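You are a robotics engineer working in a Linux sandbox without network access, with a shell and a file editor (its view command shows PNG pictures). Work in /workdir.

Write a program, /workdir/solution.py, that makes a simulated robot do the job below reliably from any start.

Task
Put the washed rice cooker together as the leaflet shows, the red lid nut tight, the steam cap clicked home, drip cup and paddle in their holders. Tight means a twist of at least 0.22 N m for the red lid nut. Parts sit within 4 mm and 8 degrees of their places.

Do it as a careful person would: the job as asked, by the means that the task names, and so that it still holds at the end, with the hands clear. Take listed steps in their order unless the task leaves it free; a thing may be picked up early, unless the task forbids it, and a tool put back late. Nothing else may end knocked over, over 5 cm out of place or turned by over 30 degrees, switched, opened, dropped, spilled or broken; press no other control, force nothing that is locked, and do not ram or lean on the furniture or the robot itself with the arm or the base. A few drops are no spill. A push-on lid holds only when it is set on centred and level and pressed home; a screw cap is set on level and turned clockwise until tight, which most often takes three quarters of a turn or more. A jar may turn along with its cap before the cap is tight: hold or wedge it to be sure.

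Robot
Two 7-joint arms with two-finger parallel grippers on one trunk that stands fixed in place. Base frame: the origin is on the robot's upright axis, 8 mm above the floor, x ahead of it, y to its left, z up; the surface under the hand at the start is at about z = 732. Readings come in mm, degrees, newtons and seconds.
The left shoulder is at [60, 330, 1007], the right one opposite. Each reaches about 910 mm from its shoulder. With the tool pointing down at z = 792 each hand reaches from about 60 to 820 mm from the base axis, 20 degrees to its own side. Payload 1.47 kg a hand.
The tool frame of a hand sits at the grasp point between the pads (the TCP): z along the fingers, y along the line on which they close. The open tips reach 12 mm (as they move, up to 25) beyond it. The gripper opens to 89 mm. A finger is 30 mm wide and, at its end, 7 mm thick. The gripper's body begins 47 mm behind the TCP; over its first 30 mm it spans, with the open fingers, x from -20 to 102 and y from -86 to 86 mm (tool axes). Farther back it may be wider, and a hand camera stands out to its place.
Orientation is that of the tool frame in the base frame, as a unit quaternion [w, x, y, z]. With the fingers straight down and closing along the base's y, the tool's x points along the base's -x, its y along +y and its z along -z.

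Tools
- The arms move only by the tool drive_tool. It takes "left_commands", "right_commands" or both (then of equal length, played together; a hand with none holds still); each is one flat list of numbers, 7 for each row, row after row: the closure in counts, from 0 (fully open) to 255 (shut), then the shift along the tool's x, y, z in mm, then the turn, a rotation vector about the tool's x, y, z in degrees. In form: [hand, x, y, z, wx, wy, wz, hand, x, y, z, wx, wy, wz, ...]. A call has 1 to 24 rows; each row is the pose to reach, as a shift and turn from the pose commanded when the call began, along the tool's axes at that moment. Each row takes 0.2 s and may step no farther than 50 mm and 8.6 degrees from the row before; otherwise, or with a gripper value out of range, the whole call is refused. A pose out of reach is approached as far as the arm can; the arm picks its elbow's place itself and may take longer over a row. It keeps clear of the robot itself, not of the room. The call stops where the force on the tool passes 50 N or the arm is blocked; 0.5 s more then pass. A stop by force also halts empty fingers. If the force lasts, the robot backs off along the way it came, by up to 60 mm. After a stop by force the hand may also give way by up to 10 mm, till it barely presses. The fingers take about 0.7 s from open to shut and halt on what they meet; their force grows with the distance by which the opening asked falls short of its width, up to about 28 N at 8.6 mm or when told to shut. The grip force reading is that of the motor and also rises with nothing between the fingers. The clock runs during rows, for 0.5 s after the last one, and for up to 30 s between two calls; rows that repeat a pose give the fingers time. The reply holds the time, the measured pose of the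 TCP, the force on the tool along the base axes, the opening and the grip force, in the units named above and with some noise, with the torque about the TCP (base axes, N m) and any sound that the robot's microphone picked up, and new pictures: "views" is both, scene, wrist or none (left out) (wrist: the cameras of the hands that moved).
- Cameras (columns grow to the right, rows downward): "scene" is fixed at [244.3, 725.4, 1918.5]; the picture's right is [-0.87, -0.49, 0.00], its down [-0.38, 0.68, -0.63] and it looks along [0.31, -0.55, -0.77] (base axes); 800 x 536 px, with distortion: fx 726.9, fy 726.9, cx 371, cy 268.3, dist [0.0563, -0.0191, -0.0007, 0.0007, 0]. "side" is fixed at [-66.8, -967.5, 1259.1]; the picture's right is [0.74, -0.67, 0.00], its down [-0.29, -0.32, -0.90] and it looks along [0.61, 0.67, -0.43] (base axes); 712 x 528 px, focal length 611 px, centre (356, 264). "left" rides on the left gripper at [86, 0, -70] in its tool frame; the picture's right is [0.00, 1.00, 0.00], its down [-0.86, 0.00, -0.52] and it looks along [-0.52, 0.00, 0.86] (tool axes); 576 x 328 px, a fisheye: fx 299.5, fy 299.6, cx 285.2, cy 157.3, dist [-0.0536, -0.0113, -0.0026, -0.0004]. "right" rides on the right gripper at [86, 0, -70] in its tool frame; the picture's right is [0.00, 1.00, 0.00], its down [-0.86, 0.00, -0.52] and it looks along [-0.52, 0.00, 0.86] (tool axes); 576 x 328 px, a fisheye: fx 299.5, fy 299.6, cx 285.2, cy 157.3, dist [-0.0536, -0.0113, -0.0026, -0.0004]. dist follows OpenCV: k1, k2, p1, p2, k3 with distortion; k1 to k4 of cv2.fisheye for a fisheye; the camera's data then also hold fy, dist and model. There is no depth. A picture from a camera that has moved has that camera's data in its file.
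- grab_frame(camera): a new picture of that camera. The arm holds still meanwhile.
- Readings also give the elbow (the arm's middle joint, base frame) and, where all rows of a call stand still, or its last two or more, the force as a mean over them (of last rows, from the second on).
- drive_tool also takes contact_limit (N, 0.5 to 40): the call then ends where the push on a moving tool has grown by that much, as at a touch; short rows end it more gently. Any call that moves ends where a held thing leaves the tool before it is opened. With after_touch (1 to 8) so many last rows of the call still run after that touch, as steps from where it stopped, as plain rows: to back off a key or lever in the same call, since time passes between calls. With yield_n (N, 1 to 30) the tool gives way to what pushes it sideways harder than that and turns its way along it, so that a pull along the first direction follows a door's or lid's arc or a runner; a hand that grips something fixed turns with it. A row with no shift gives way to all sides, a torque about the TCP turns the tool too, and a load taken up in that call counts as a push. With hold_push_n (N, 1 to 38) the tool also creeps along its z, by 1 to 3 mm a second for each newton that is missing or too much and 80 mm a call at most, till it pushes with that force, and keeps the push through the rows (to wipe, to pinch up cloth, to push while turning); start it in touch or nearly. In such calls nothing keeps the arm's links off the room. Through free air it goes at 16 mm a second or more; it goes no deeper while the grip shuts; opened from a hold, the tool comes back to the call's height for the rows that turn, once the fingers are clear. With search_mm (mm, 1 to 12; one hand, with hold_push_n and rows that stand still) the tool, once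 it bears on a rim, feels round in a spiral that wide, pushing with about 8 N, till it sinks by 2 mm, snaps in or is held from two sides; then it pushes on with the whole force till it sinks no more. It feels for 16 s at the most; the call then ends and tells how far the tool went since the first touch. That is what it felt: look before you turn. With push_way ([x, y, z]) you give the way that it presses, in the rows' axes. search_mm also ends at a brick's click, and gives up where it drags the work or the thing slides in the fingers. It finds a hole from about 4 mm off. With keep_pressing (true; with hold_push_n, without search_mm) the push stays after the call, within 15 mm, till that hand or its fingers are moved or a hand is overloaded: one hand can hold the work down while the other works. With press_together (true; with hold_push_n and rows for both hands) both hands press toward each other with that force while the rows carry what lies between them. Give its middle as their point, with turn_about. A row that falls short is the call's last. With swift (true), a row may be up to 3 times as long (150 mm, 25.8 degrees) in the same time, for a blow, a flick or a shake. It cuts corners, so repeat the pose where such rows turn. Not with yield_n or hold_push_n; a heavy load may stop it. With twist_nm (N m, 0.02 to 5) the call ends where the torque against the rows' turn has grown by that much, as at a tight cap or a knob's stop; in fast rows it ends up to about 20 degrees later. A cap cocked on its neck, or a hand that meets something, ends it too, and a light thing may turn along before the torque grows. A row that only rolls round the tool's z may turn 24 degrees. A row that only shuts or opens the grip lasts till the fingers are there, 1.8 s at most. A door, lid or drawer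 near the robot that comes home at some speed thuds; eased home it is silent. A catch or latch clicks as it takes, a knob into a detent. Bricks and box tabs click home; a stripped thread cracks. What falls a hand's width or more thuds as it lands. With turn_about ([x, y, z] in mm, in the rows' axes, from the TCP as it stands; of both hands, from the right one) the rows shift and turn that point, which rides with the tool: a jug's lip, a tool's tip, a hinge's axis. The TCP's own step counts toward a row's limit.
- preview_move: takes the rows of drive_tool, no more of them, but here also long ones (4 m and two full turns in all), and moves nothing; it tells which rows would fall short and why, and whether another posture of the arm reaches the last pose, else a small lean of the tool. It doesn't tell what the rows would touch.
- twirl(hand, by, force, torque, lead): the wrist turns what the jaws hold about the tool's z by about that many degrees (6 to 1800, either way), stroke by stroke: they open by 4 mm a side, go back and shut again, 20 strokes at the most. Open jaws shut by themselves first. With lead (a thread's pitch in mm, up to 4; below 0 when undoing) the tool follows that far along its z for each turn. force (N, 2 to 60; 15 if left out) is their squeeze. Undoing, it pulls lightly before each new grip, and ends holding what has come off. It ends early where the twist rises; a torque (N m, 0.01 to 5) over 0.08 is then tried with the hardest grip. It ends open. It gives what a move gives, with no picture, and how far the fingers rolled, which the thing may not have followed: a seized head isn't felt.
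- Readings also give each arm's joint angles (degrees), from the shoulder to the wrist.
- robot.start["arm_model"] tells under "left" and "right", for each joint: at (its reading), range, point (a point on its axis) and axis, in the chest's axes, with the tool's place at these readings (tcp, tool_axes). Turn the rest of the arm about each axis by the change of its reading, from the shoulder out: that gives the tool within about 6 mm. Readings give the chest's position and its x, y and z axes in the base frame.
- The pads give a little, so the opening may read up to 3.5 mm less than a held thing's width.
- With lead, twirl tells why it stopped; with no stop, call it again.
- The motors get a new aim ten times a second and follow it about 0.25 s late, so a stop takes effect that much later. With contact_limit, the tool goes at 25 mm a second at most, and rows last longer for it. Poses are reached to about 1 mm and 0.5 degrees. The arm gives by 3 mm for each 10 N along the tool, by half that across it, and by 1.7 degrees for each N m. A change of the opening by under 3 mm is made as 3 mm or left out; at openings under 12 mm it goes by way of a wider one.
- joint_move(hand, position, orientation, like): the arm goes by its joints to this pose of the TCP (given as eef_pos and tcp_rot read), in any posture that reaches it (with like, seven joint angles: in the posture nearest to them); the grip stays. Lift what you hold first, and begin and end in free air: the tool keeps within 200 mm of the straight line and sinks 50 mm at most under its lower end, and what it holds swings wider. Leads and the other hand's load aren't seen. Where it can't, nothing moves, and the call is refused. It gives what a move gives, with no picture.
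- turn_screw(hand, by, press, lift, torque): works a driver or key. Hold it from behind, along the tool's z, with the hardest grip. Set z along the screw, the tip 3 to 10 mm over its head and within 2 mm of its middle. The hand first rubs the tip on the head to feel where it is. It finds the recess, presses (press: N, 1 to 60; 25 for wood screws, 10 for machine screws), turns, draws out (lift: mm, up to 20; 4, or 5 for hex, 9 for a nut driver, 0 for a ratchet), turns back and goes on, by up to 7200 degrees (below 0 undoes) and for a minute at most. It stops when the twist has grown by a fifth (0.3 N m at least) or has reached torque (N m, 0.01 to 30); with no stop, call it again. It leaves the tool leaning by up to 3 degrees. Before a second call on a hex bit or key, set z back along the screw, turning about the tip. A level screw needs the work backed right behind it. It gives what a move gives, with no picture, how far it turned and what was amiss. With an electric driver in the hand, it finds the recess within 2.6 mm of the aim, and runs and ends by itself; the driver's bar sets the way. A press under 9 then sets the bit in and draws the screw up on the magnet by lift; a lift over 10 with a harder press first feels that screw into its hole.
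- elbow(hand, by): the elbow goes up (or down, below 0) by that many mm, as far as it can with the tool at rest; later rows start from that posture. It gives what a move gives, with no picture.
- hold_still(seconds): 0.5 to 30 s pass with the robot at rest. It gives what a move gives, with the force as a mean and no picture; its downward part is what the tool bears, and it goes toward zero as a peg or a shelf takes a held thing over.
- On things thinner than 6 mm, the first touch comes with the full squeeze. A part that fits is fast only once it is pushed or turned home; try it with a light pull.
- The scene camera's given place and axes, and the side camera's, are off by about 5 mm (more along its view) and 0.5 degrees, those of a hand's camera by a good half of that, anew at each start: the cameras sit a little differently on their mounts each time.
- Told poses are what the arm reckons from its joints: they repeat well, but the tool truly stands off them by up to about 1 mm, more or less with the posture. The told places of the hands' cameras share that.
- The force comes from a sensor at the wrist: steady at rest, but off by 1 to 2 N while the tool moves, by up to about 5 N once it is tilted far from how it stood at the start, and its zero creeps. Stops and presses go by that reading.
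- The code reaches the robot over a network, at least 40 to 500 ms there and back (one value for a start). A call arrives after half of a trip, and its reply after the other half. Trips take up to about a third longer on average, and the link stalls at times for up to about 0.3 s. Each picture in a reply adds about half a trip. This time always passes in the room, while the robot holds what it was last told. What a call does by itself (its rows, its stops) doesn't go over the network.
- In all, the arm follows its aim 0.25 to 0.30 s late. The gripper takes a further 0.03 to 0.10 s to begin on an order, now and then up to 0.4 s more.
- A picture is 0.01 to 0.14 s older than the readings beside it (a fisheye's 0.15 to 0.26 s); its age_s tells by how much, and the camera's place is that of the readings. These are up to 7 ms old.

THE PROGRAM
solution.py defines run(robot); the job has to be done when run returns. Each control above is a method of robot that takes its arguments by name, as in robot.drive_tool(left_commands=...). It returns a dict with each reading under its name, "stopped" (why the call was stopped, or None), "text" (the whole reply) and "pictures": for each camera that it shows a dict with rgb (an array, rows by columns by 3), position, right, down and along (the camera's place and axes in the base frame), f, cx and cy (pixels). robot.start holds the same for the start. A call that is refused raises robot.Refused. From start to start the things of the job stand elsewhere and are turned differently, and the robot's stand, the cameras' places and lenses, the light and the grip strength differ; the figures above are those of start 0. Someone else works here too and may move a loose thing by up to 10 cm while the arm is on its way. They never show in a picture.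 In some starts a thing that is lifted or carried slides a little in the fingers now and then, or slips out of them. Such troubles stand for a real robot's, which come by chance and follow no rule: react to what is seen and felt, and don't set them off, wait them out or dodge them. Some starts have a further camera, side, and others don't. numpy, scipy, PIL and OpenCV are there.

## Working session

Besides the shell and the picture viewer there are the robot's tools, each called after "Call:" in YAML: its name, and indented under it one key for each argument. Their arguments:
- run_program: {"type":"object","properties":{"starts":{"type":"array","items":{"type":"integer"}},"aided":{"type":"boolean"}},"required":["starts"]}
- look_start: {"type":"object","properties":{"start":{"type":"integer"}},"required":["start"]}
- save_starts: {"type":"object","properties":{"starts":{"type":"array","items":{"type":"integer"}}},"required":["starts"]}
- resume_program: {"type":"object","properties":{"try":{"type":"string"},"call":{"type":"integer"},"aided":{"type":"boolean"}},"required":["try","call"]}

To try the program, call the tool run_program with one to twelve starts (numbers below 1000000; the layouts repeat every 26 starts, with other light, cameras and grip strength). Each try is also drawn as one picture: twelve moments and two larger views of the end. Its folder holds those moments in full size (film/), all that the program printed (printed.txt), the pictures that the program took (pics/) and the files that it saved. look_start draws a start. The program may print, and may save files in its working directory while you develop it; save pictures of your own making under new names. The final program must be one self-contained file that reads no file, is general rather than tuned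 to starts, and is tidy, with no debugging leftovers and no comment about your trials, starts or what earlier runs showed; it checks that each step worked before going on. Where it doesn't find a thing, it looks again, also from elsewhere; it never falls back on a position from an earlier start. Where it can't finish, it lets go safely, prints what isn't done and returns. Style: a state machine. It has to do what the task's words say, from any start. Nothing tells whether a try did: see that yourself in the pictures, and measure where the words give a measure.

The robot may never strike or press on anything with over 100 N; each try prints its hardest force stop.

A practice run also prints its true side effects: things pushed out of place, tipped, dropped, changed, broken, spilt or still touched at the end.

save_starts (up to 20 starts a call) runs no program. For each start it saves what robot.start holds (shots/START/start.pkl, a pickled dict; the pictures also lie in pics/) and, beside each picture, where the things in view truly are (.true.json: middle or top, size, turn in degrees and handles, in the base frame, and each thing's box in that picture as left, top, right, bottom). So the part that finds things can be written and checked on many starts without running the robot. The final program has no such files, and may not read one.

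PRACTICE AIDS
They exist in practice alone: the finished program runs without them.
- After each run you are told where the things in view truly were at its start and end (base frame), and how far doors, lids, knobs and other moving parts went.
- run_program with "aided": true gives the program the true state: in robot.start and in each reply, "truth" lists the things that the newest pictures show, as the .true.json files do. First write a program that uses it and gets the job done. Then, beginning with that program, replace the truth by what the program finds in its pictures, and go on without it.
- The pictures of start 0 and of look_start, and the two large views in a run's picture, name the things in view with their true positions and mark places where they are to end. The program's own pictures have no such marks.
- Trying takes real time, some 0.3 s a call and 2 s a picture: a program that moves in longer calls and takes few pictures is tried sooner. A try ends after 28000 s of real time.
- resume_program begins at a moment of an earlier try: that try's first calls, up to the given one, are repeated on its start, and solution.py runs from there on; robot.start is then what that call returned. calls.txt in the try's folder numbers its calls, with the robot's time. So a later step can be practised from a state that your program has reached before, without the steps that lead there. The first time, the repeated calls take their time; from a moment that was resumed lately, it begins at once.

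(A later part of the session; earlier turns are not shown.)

View /workdir/dev/a.png

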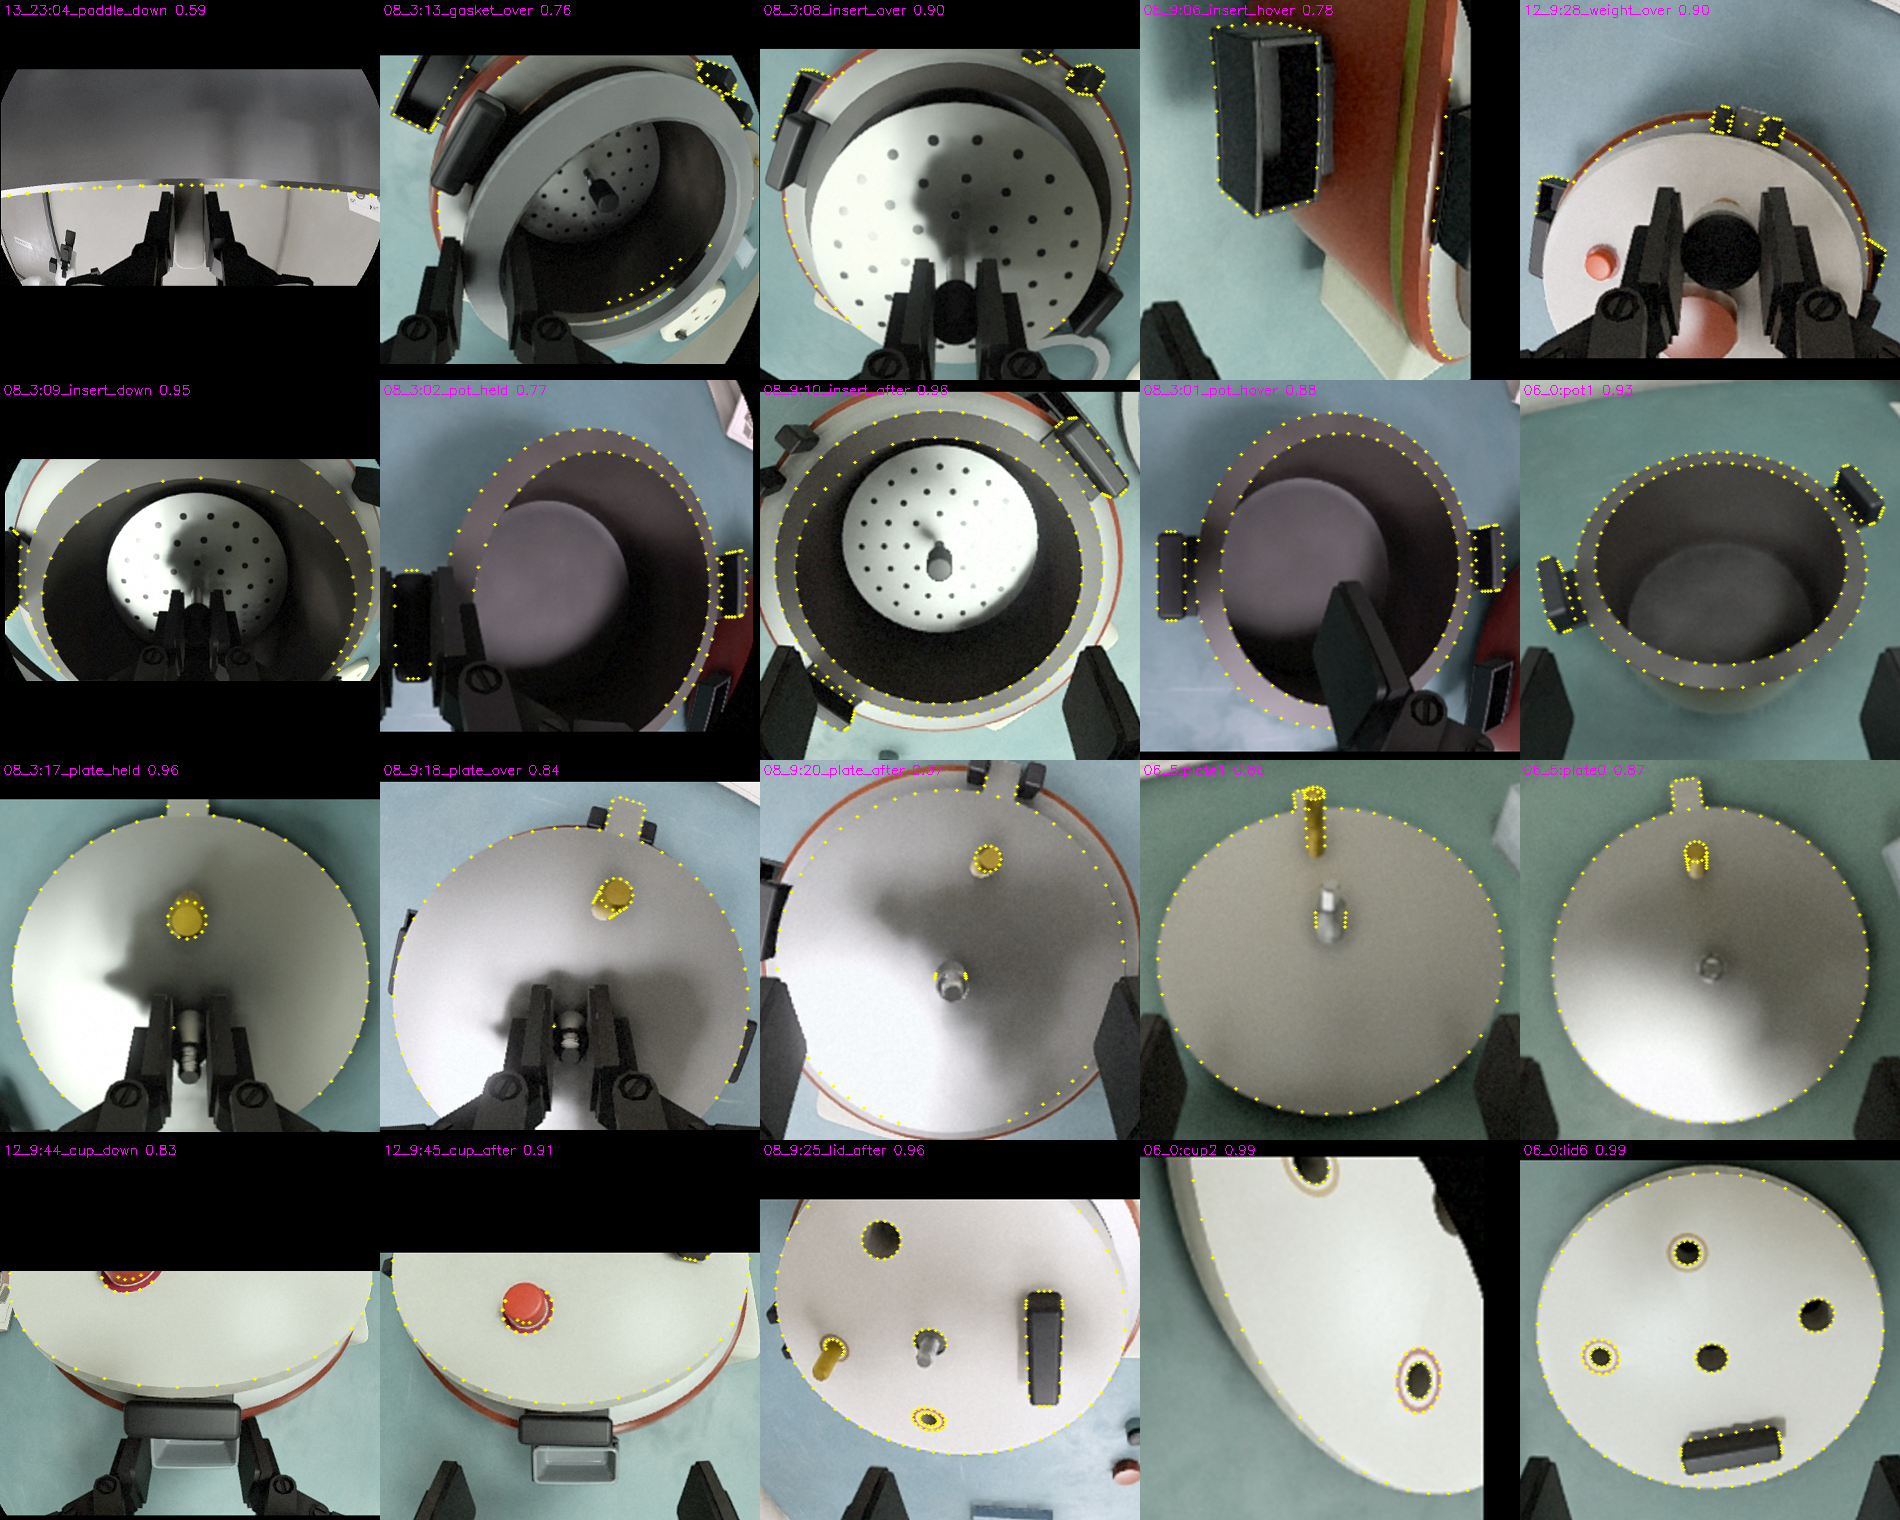

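View /workdir/dev/b.png

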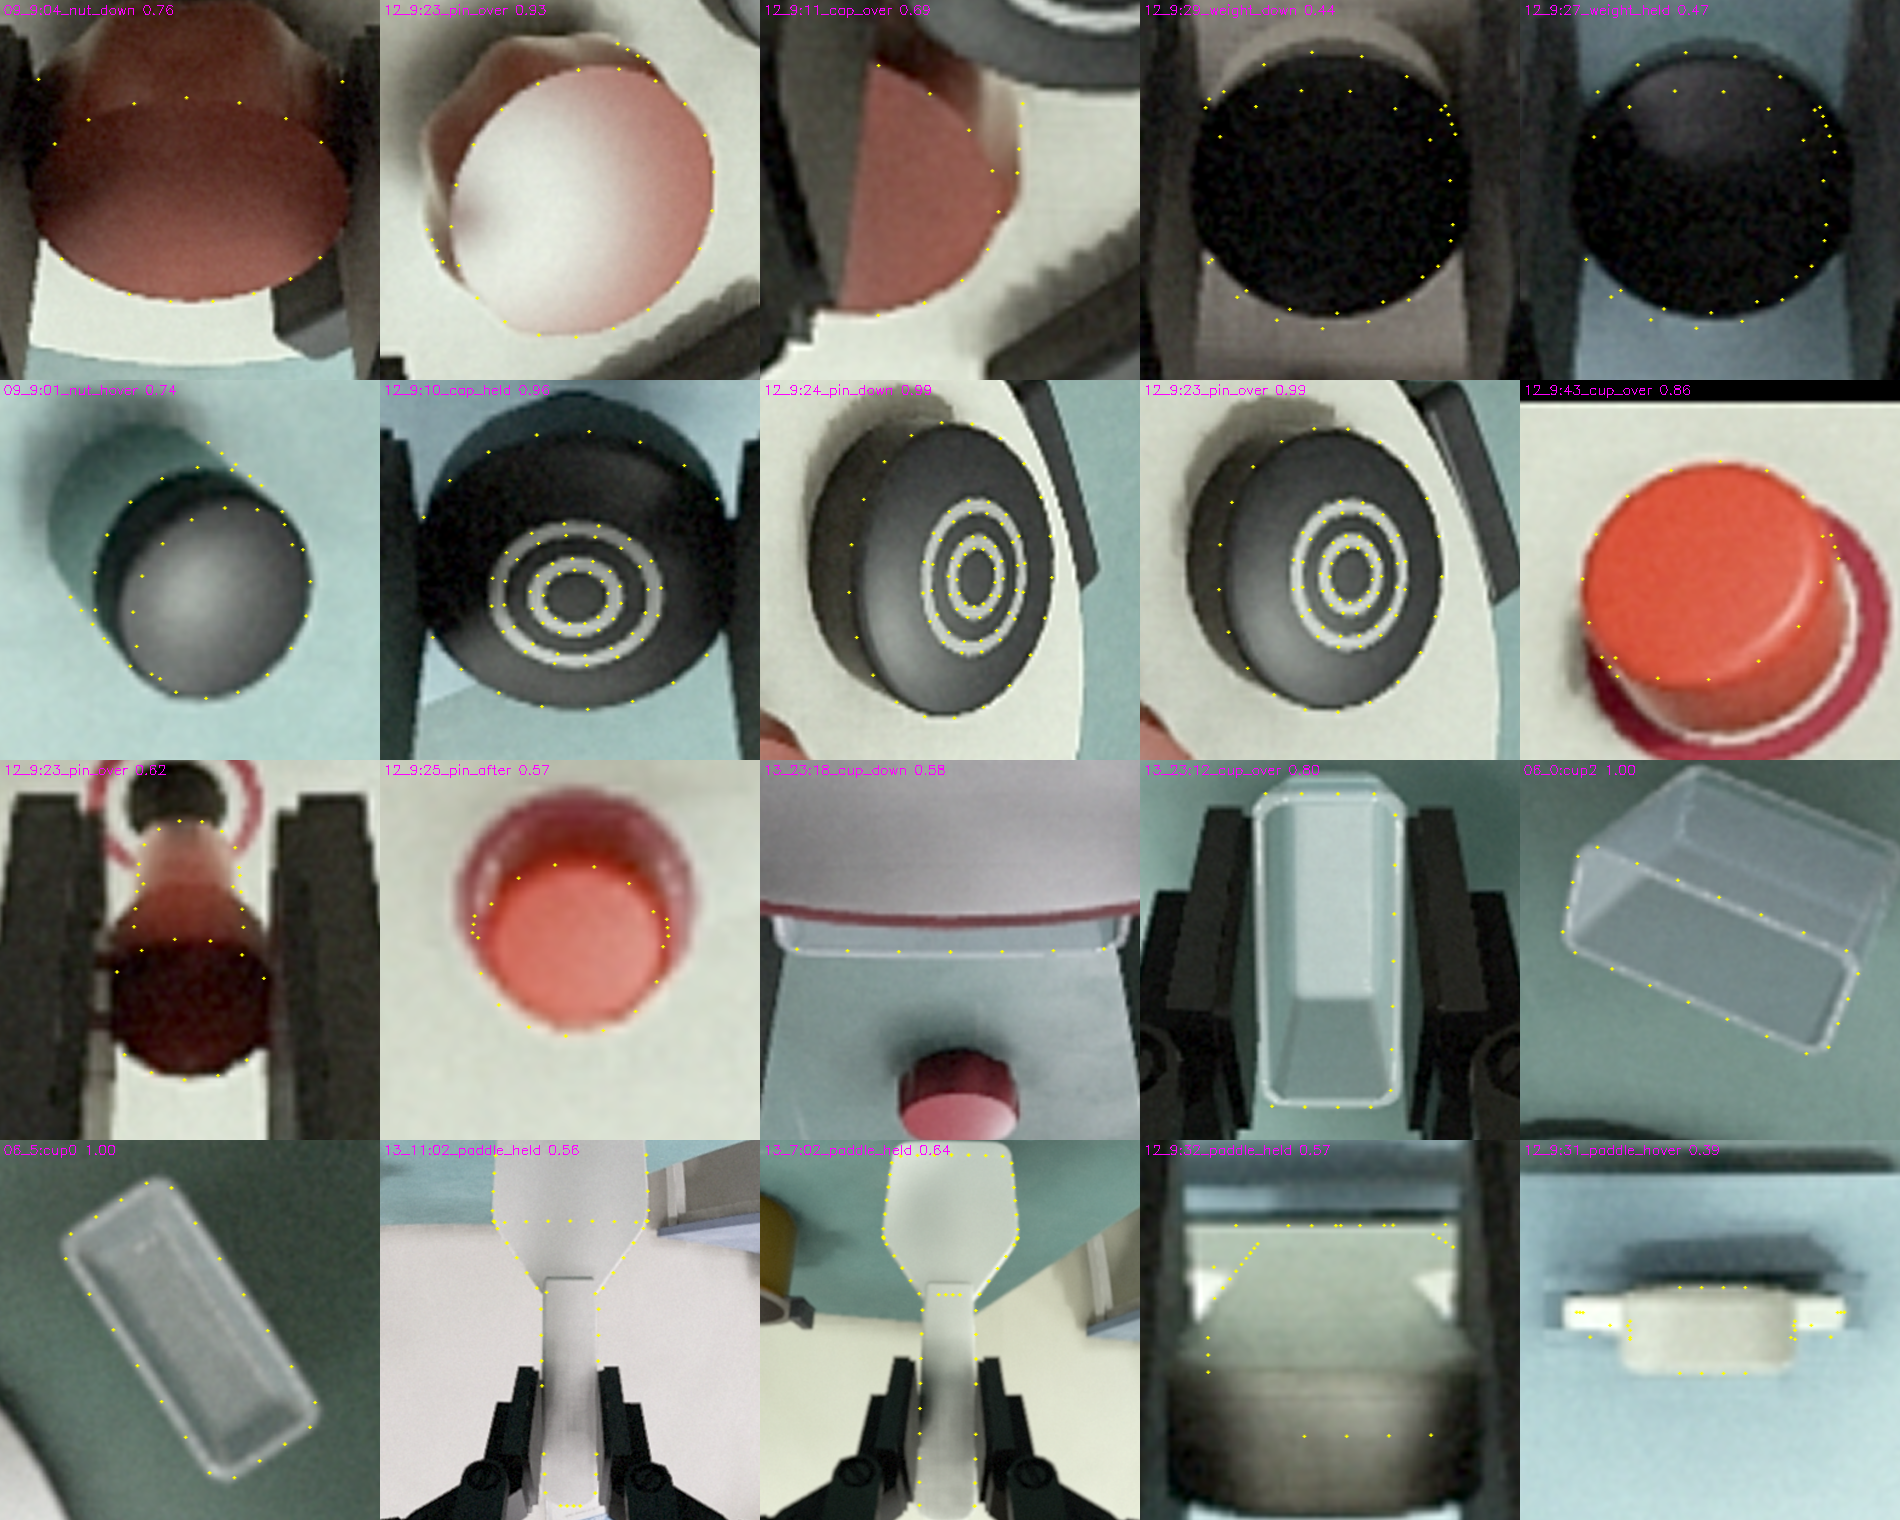

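```bash
cd /workdir && ls -la . src dev && cat src/a_geom.py src/b_kit.py
```

```text
.:
total 64
drwxr-xr-x  8 agent agent  4096 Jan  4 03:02 .
drwxr-xr-x 22 root  root   4096 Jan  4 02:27 ..
drwxr-xr-x  2 agent agent  4096 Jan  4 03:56 dev
drwxr-xr-x  2 agent agent  4096 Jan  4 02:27 pics
drwxr-xr-x 16 agent agent  4096 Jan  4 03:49 runs
drwxr-xr-x 34 agent agent  4096 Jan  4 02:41 shots
-rw-r--r--  1 agent agent 31077 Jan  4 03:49 solution.py
drwxr-xr-x  2 agent agent  4096 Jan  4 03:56 src
drwxr-xr-x  3 agent agent  4096 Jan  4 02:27 start0

dev:
total 26684
drwxr-xr-x 2 agent agent    4096 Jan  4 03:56 .
drwxr-xr-x 8 agent agent    4096 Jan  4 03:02 ..
-rw-r--r-- 1 agent agent 3519952 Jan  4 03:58 a.png
-rw-r--r-- 1 agent agent    2067 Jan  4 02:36 arm0.py
-rw-r--r-- 1 agent agent 3149960 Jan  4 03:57 b.png
-rw-r--r-- 1 agent agent    4540 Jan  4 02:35 base.py
-rw-r--r-- 1 agent agent 1699681 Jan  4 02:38 c.png
-rw-r--r-- 1 agent agent     270 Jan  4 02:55 cal_004_start0.json
-rw-r--r-- 1 agent agent     270 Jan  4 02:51 cal_006_start0.json
-rw-r--r-- 1 agent agent     271 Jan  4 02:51 cal_006_start5.json
-rw-r--r-- 1 agent agent    2087 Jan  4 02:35 e1.py
-rw-r--r-- 1 agent agent    3530 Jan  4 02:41 e2.py
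-rw-r--r-- 1 agent agent    1689 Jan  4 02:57 e3.py
-rw-r--r-- 1 agent agent    1226 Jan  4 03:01 lay.py
-rw-r--r-- 1 agent agent     467 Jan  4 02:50 m1.py
-rw-r--r-- 1 agent agent    1977 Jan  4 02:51 m2.py
-rw-r--r-- 1 agent agent     946 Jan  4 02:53 m3.py
-rw-r--r-- 1 agent agent     605 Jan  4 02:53 m4.py
-rw-r--r-- 1 agent agent    1105 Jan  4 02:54 m5.py
-rw-r--r-- 1 agent agent     381 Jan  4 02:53 m6.py
-rw-r--r-- 1 agent agent    1541 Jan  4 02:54 m7.py
-rw-r--r-- 1 agent agent    1898 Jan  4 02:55 m8.py
-rw-r--r-- 1 agent agent    7080 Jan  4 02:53 meas.py
-rw-r--r-- 1 agent agent     144 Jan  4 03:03 mk.sh
-rw-r--r-- 1 agent agent    1478 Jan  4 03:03 model.py
-rw-r--r-- 1 agent agent     783 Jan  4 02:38 mont.py
-rw-r--r-- 1 agent agent    1391 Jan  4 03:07 p1.py
-rw-r--r-- 1 agent agent 3119807 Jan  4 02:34 scene0.png
-rw-r--r-- 1 agent agent 3105154 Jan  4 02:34 scene1.png
-rw-r--r-- 1 agent agent 2702528 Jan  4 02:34 scene2.png
-rw-r--r-- 1 agent agent 3353208 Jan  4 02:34 side0.png
-rw-r--r-- 1 agent agent 3426179 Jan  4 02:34 side1.png
-rw-r--r-- 1 agent agent 3074918 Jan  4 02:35 side2.png
-rw-r--r-- 1 agent agent     541 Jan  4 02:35 t1.py
-rw-r--r-- 1 agent agent     517 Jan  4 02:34 tab.py
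-rw-r--r-- 1 agent agent    2259 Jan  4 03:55 v.py
-rw-r--r-- 1 agent agent     677 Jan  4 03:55 v1.py
-rw-r--r-- 1 agent agent    5963 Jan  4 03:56 v2.py
-rw-r--r-- 1 agent agent    5383 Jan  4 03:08 x0.py
-rw-r--r-- 1 agent agent     129 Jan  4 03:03 x1.py
-rw-r--r-- 1 agent agent     528 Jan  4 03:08 x2.py
-rw-r--r-- 1 agent agent    1256 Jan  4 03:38 x3.py
-rw-r--r-- 1 agent agent    1308 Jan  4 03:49 x4.py

src:
total 56
drwxr-xr-x 2 agent agent 4096 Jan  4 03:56 .
drwxr-xr-x 8 agent agent 4096 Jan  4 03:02 ..
-rw-r--r-- 1 agent agent 4874 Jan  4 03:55 a_geom.py
-rw-r--r-- 1 agent agent 4105 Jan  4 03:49 b_kit.py
-rw-r--r-- 1 agent agent 8269 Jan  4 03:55 c_vision.py
-rw-r--r-- 1 agent agent 7709 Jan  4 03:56 d_arm.py
-rw-r--r-- 1 agent agent 8880 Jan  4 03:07 e_plan.py
"""Puts the washed rice cooker together, part by part, in the order of its leaflet.

Lengths are in mm, angles in degrees, forces in N. A pose is a 4 x 4 matrix in the base frame.
"""
import itertools
import math
from dataclasses import dataclass, field

import cv2
import numpy as np
from scipy.spatial.transform import Rotation


# ---------------------------------------------------------------- geometry

def vec(*values):
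    return np.array(values, float)


UP = vec(0, 0, 1)


def norm(v):
    return np.linalg.norm(v, axis=-1)


def unit(v):
    return v / (norm(v)[..., None] + 1e-12)


def rotation(turn):
    return Rotation.from_rotvec(turn, degrees=True).as_matrix()


def turn_of(matrix):
    return Rotation.from_matrix(matrix[..., :3, :3]).as_rotvec(degrees=True)


def frame(place=(0, 0, 0), turn=(0, 0, 0)):
    pose = np.eye(4)
    pose[:3, :3], pose[:3, 3] = rotation(turn), place
    return pose


def spin(angle):
    return frame(turn=(0, 0, angle))


def shifted(pose, shift):
    moved = pose.copy()
    moved[..., :3, 3] += shift
    return moved


def apply(pose, points):
    return np.asarray(points, float) @ pose[:3, :3].T + pose[:3, 3]


def bearing(v):
    return np.degrees(np.arctan2(v[..., 1], v[..., 0]))


def wrap(angle):
    return (angle + 180) % 360 - 180


def tilt_of(pose):
    return math.degrees(math.acos(np.clip(pose[2, 2], -1, 1)))


def tool(heading, lean):
    """Fingers down and tipped by lean towards heading, which is the camera's side."""
    return spin(heading) @ frame(turn=(0, -lean, 0)) @ frame(turn=(180, 0, 0))


inv = np.linalg.inv


class Trouble(Exception):
    """A step did not work out."""


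# ---------------------------------------------------------------- shapes
# edges(eye) gives rows of a point and its tangent on the lines that a camera at eye can see.

@dataclass
class Ring:
    radius: float
    z: float
    at: tuple = (0, 0)

    def edges(self, eye=None):
        a = np.linspace(0, 2 * math.pi, 12 + int(self.radius / 2), endpoint=False)
        out, along = np.c_[np.cos(a), np.sin(a), 0 * a], np.c_[-np.sin(a), np.cos(a), 0 * a]
        return np.c_[vec(*self.at, self.z) + self.radius * out, along]


@dataclass
class Line:
    corners: list

    def edges(self, eye=None):
        corners, rows = np.array(self.corners, float), []
        for a, b in zip(corners, corners[1:]):
            length = norm(b - a)
            trim = min(3 / length, .25)
            rows += [[*(a + t * (b - a)), *unit(b - a)] for t in np.linspace(trim, 1 - trim, 3 + int(length / 12))]
        return np.array(rows)


@dataclass
class Tube:
    outer: float
    low: float
    high: float
    inner: float = -1e3
    at: tuple = (0, 0)

    def distance(self, p):
        r = np.hypot(p[..., 0] - self.at[0], p[..., 1] - self.at[1])
        return outside(np.maximum(r - self.outer, self.inner - r),
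                       np.maximum(p[..., 2] - self.high, self.low - p[..., 2]))

    def outline(self):
        return [row[:3] for z in (self.low, self.high) for row in Ring(self.outer, z, self.at).edges()[::2]]

    def edges(self, eye):
        towards = eye[:2] - self.at
        if norm(towards) < self.outer + .12 * abs(eye[2] - self.high):
            return np.zeros((0, 6))
        side = math.degrees(math.acos(self.outer / norm(towards)))
        return np.vstack([Line(apply(frame((*self.at, 0), (0, 0, bearing(towards) + angle)),
                                     [(self.outer, 0, self.low), (self.outer, 0, self.high)])).edges()
                          for angle in (side, -side)])


@dataclass
class Box:
    x: tuple
    y: tuple
    z: tuple
    bevel: float = 0

    def distance(self, p):
        return outside(*(np.maximum(p[..., i] - high, low - p[..., i])
                         for i, (low, high) in enumerate((self.x, self.y, self.z))))

    def outline(self):
        return list(itertools.product(*(np.linspace(low, high, 2 + int((high - low) / 45))
                                        for low, high in (self.x, self.y, self.z))))

    def edges(self, eye):
        spans = np.array([self.x, self.y, self.z], float)
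        middle, half, axes = spans.mean(1), np.ptp(spans, axis=1) / 2 - self.bevel, np.eye(3)
        rows = [np.zeros((0, 6))]
        for i, a, b in itertools.product(range(3), (-1, 1), (-1, 1)):
            faces = np.array([a * axes[i - 1], b * axes[i - 2]])
            point = middle + faces.sum(0) * half
            if np.prod(faces @ (eye - point)) < 0:
                out = unit(np.cross(axes[i], eye - point))
                point += self.bevel * out * np.sign(out @ faces.sum(0))
                rows.append(Line([point - axes[i] * half, point + axes[i] * half]).edges())
        return np.vstack(rows)


def outside(*gaps):
    gaps = np.stack(gaps)
    return np.sqrt((np.maximum(gaps, 0) ** 2).sum(0)) + np.minimum(gaps.max(0), 0)


# ---------------------------------------------------------------- the kit
# Each thing is described standing upright, with its foot at z = 0 and x pointing away from the user.

ROUND = tuple(range(0, 360, 15))
TWOFOLD = (0, 180)


@dataclass
class Hold:
    """A family of grips: the pads close on width round point, and stay above point's height."""
    point: tuple
    width: float
    headings: tuple
    leans: tuple
    play: float = 14
    cost: float = 0
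    seats: bool = True
    rest: np.ndarray = field(default_factory=frame)


@dataclass
class Part:
    label: str
    solids: list
    turns: tuple = (0,)
    holds: list = ()
    host: str = None
    seat: np.ndarray = None
    entry: float = 0
    draw: float = 0
    rests: list = field(default_factory=lambda: [frame()])


PADDLE_FLAT = frame((-85, 0, 5), (0, 90, 0))

KIT = {
    'body': Part(
        'cooker body',
        [Tube(107, 0, 124.5, 81), Tube(90, 0, 33), Box((95, 108), (-18, 18), (120, 149)),
         Box((-125, -90), (-56, 56), (0, 100)), Box((-30, 30), (100, 144), (0, 70)),
         Box((-33, 33), (-139, -100), (0, 70))]),
    'block': Part(
        'draining block',
        [Box((-65, 65), (-50, 50), (0, 22)), Box((26, 44), (-35, 35), (0, 42))]),
    'pot': Part(
        'inner pot',
        [Tube(79, 0, 94, 75), Tube(88, 90, 94.5, 75), Tube(79, 0, 3),
         Box((-19.5, 19.5), (94, 106), (88, 112)), Box((-19.5, 19.5), (-106, -94), (88, 112))],
        TWOFOLD, [Hold((0, 100, 96.5), 12, TWOFOLD, range(0, 91, 10))],
        'body', frame((0, 0, 35)), entry=92),
    'insert': Part(
        'steaming insert',
        [Tube(69, 0, 16), Tube(8, 16, 62)],
        ROUND, [Hold((0, 0, 38), 16, (0,), (0, 8, 15, 22))],
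        'pot', frame((0, 0, 4)), entry=92),
    'gasket': Part(
        'sealing gasket',
        [Tube(87.5, 8, 14, 70.5), Tube(74, 0, 14, 70.5)],
        ROUND, [Hold((0, 78.3, 5), 19, TWOFOLD, (0, 15, 30))],
        'pot', frame((0, 0, 88)), entry=8),
    'plate': Part(
        'pressure plate',
        [Tube(87, 0, 9), Tube(7, 9, 47), Tube(4.6, 9, 53, at=(52, 0)), Box((85, 106), (-8, 8), (6, 9))],
        (0,), [Hold((0, 0, 12), 14, ROUND, (0, 15, 30, 45, 55, 65))],
        'body', frame((0, 0, 130.6)), entry=16),
    'lid': Part(
        'lid shell',
        [Tube(88, 0, 24), Box((-58, -44), (-25, 25), (24, 40))],
        (0,), [Hold((-50.8, 0, 25.5), 14, (90, 270), (0, 15, -15, 30))],
        'plate', frame((0, 0, 9)), entry=44),
    'nut': Part(
        'red lid nut',
        [Tube(20.5, 0, 24)],
        ROUND, [Hold((0, 0, 5), 41, (0,), (0,)), Hold((0, 0, 5), 41, (0,), (20, 40, 55), seats=False)],
        'lid', frame((0, 0, 24)), entry=14),
    'cap': Part(
        'steam cap',
        [Tube(19, 12, 26), Tube(8, 0, 12)],
        ROUND, [Hold((0, 0, 15), 38, (0,), (0, 15, 30, 45, 55))],
        'lid', frame((12, -52, 12)), entry=12, draw=12),
    'pin': Part(
        'float pin',
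        [Tube(7, 20, 30), Tube(4.5, 0, 20)],
        ROUND, [Hold((0, 0, 21), 14, (0,), (0, 15, 30, 45, 55))],
        'lid', frame((12, 52, 4)), entry=20, draw=17),
    'weight': Part(
        'pressure weight',
        [Tube(13, 0, 26)],
        ROUND, [Hold((0, 0, 6), 26, (0,), (0, 15, 30, 45))],
        'lid', frame((52, 0, 28)), entry=16),
    'paddle': Part(
        'rice paddle',
        [Box((-3, 3), (-28, 28), (0, 70)), Box((-5, 5), (-10, 10), (70, 165))],
        TWOFOLD, [Hold((0, 0, 130), 20, (0,), (0, 20, -20, 40, -40)), Hold((40, 0, 1.5), 20, (180,), (25, 35, 45, 55), rest=PADDLE_FLAT)],
        'body', frame((0, -130.5, 35), (0, 0, 90)), entry=35, draw=37, rests=[PADDLE_FLAT]),
    'cup': Part(
        'drip cup',
        [Box((-25, 25), (9.5, 11), (0, 48)), Box((-25, 25), (-11, -9.5), (0, 48))],
        TWOFOLD, [Hold((0, 0, 37), 50, (90,), (0, 15, 30, 45, 60)), Hold((0, 0, 30), 22, (0,), (0, 15, 30, 45)), Hold((-14, 0, 30), 22, (0,), (35, 45, 55, 65), cost=1),
                  Hold((0, 10.2, 37), 1.5, TWOFOLD, (0, 15, 30), play=8, cost=1)],
        'body', frame((0, 128, 35)), entry=35),
}
ORDER = [name for name, part in KIT.items() if part.host]
```

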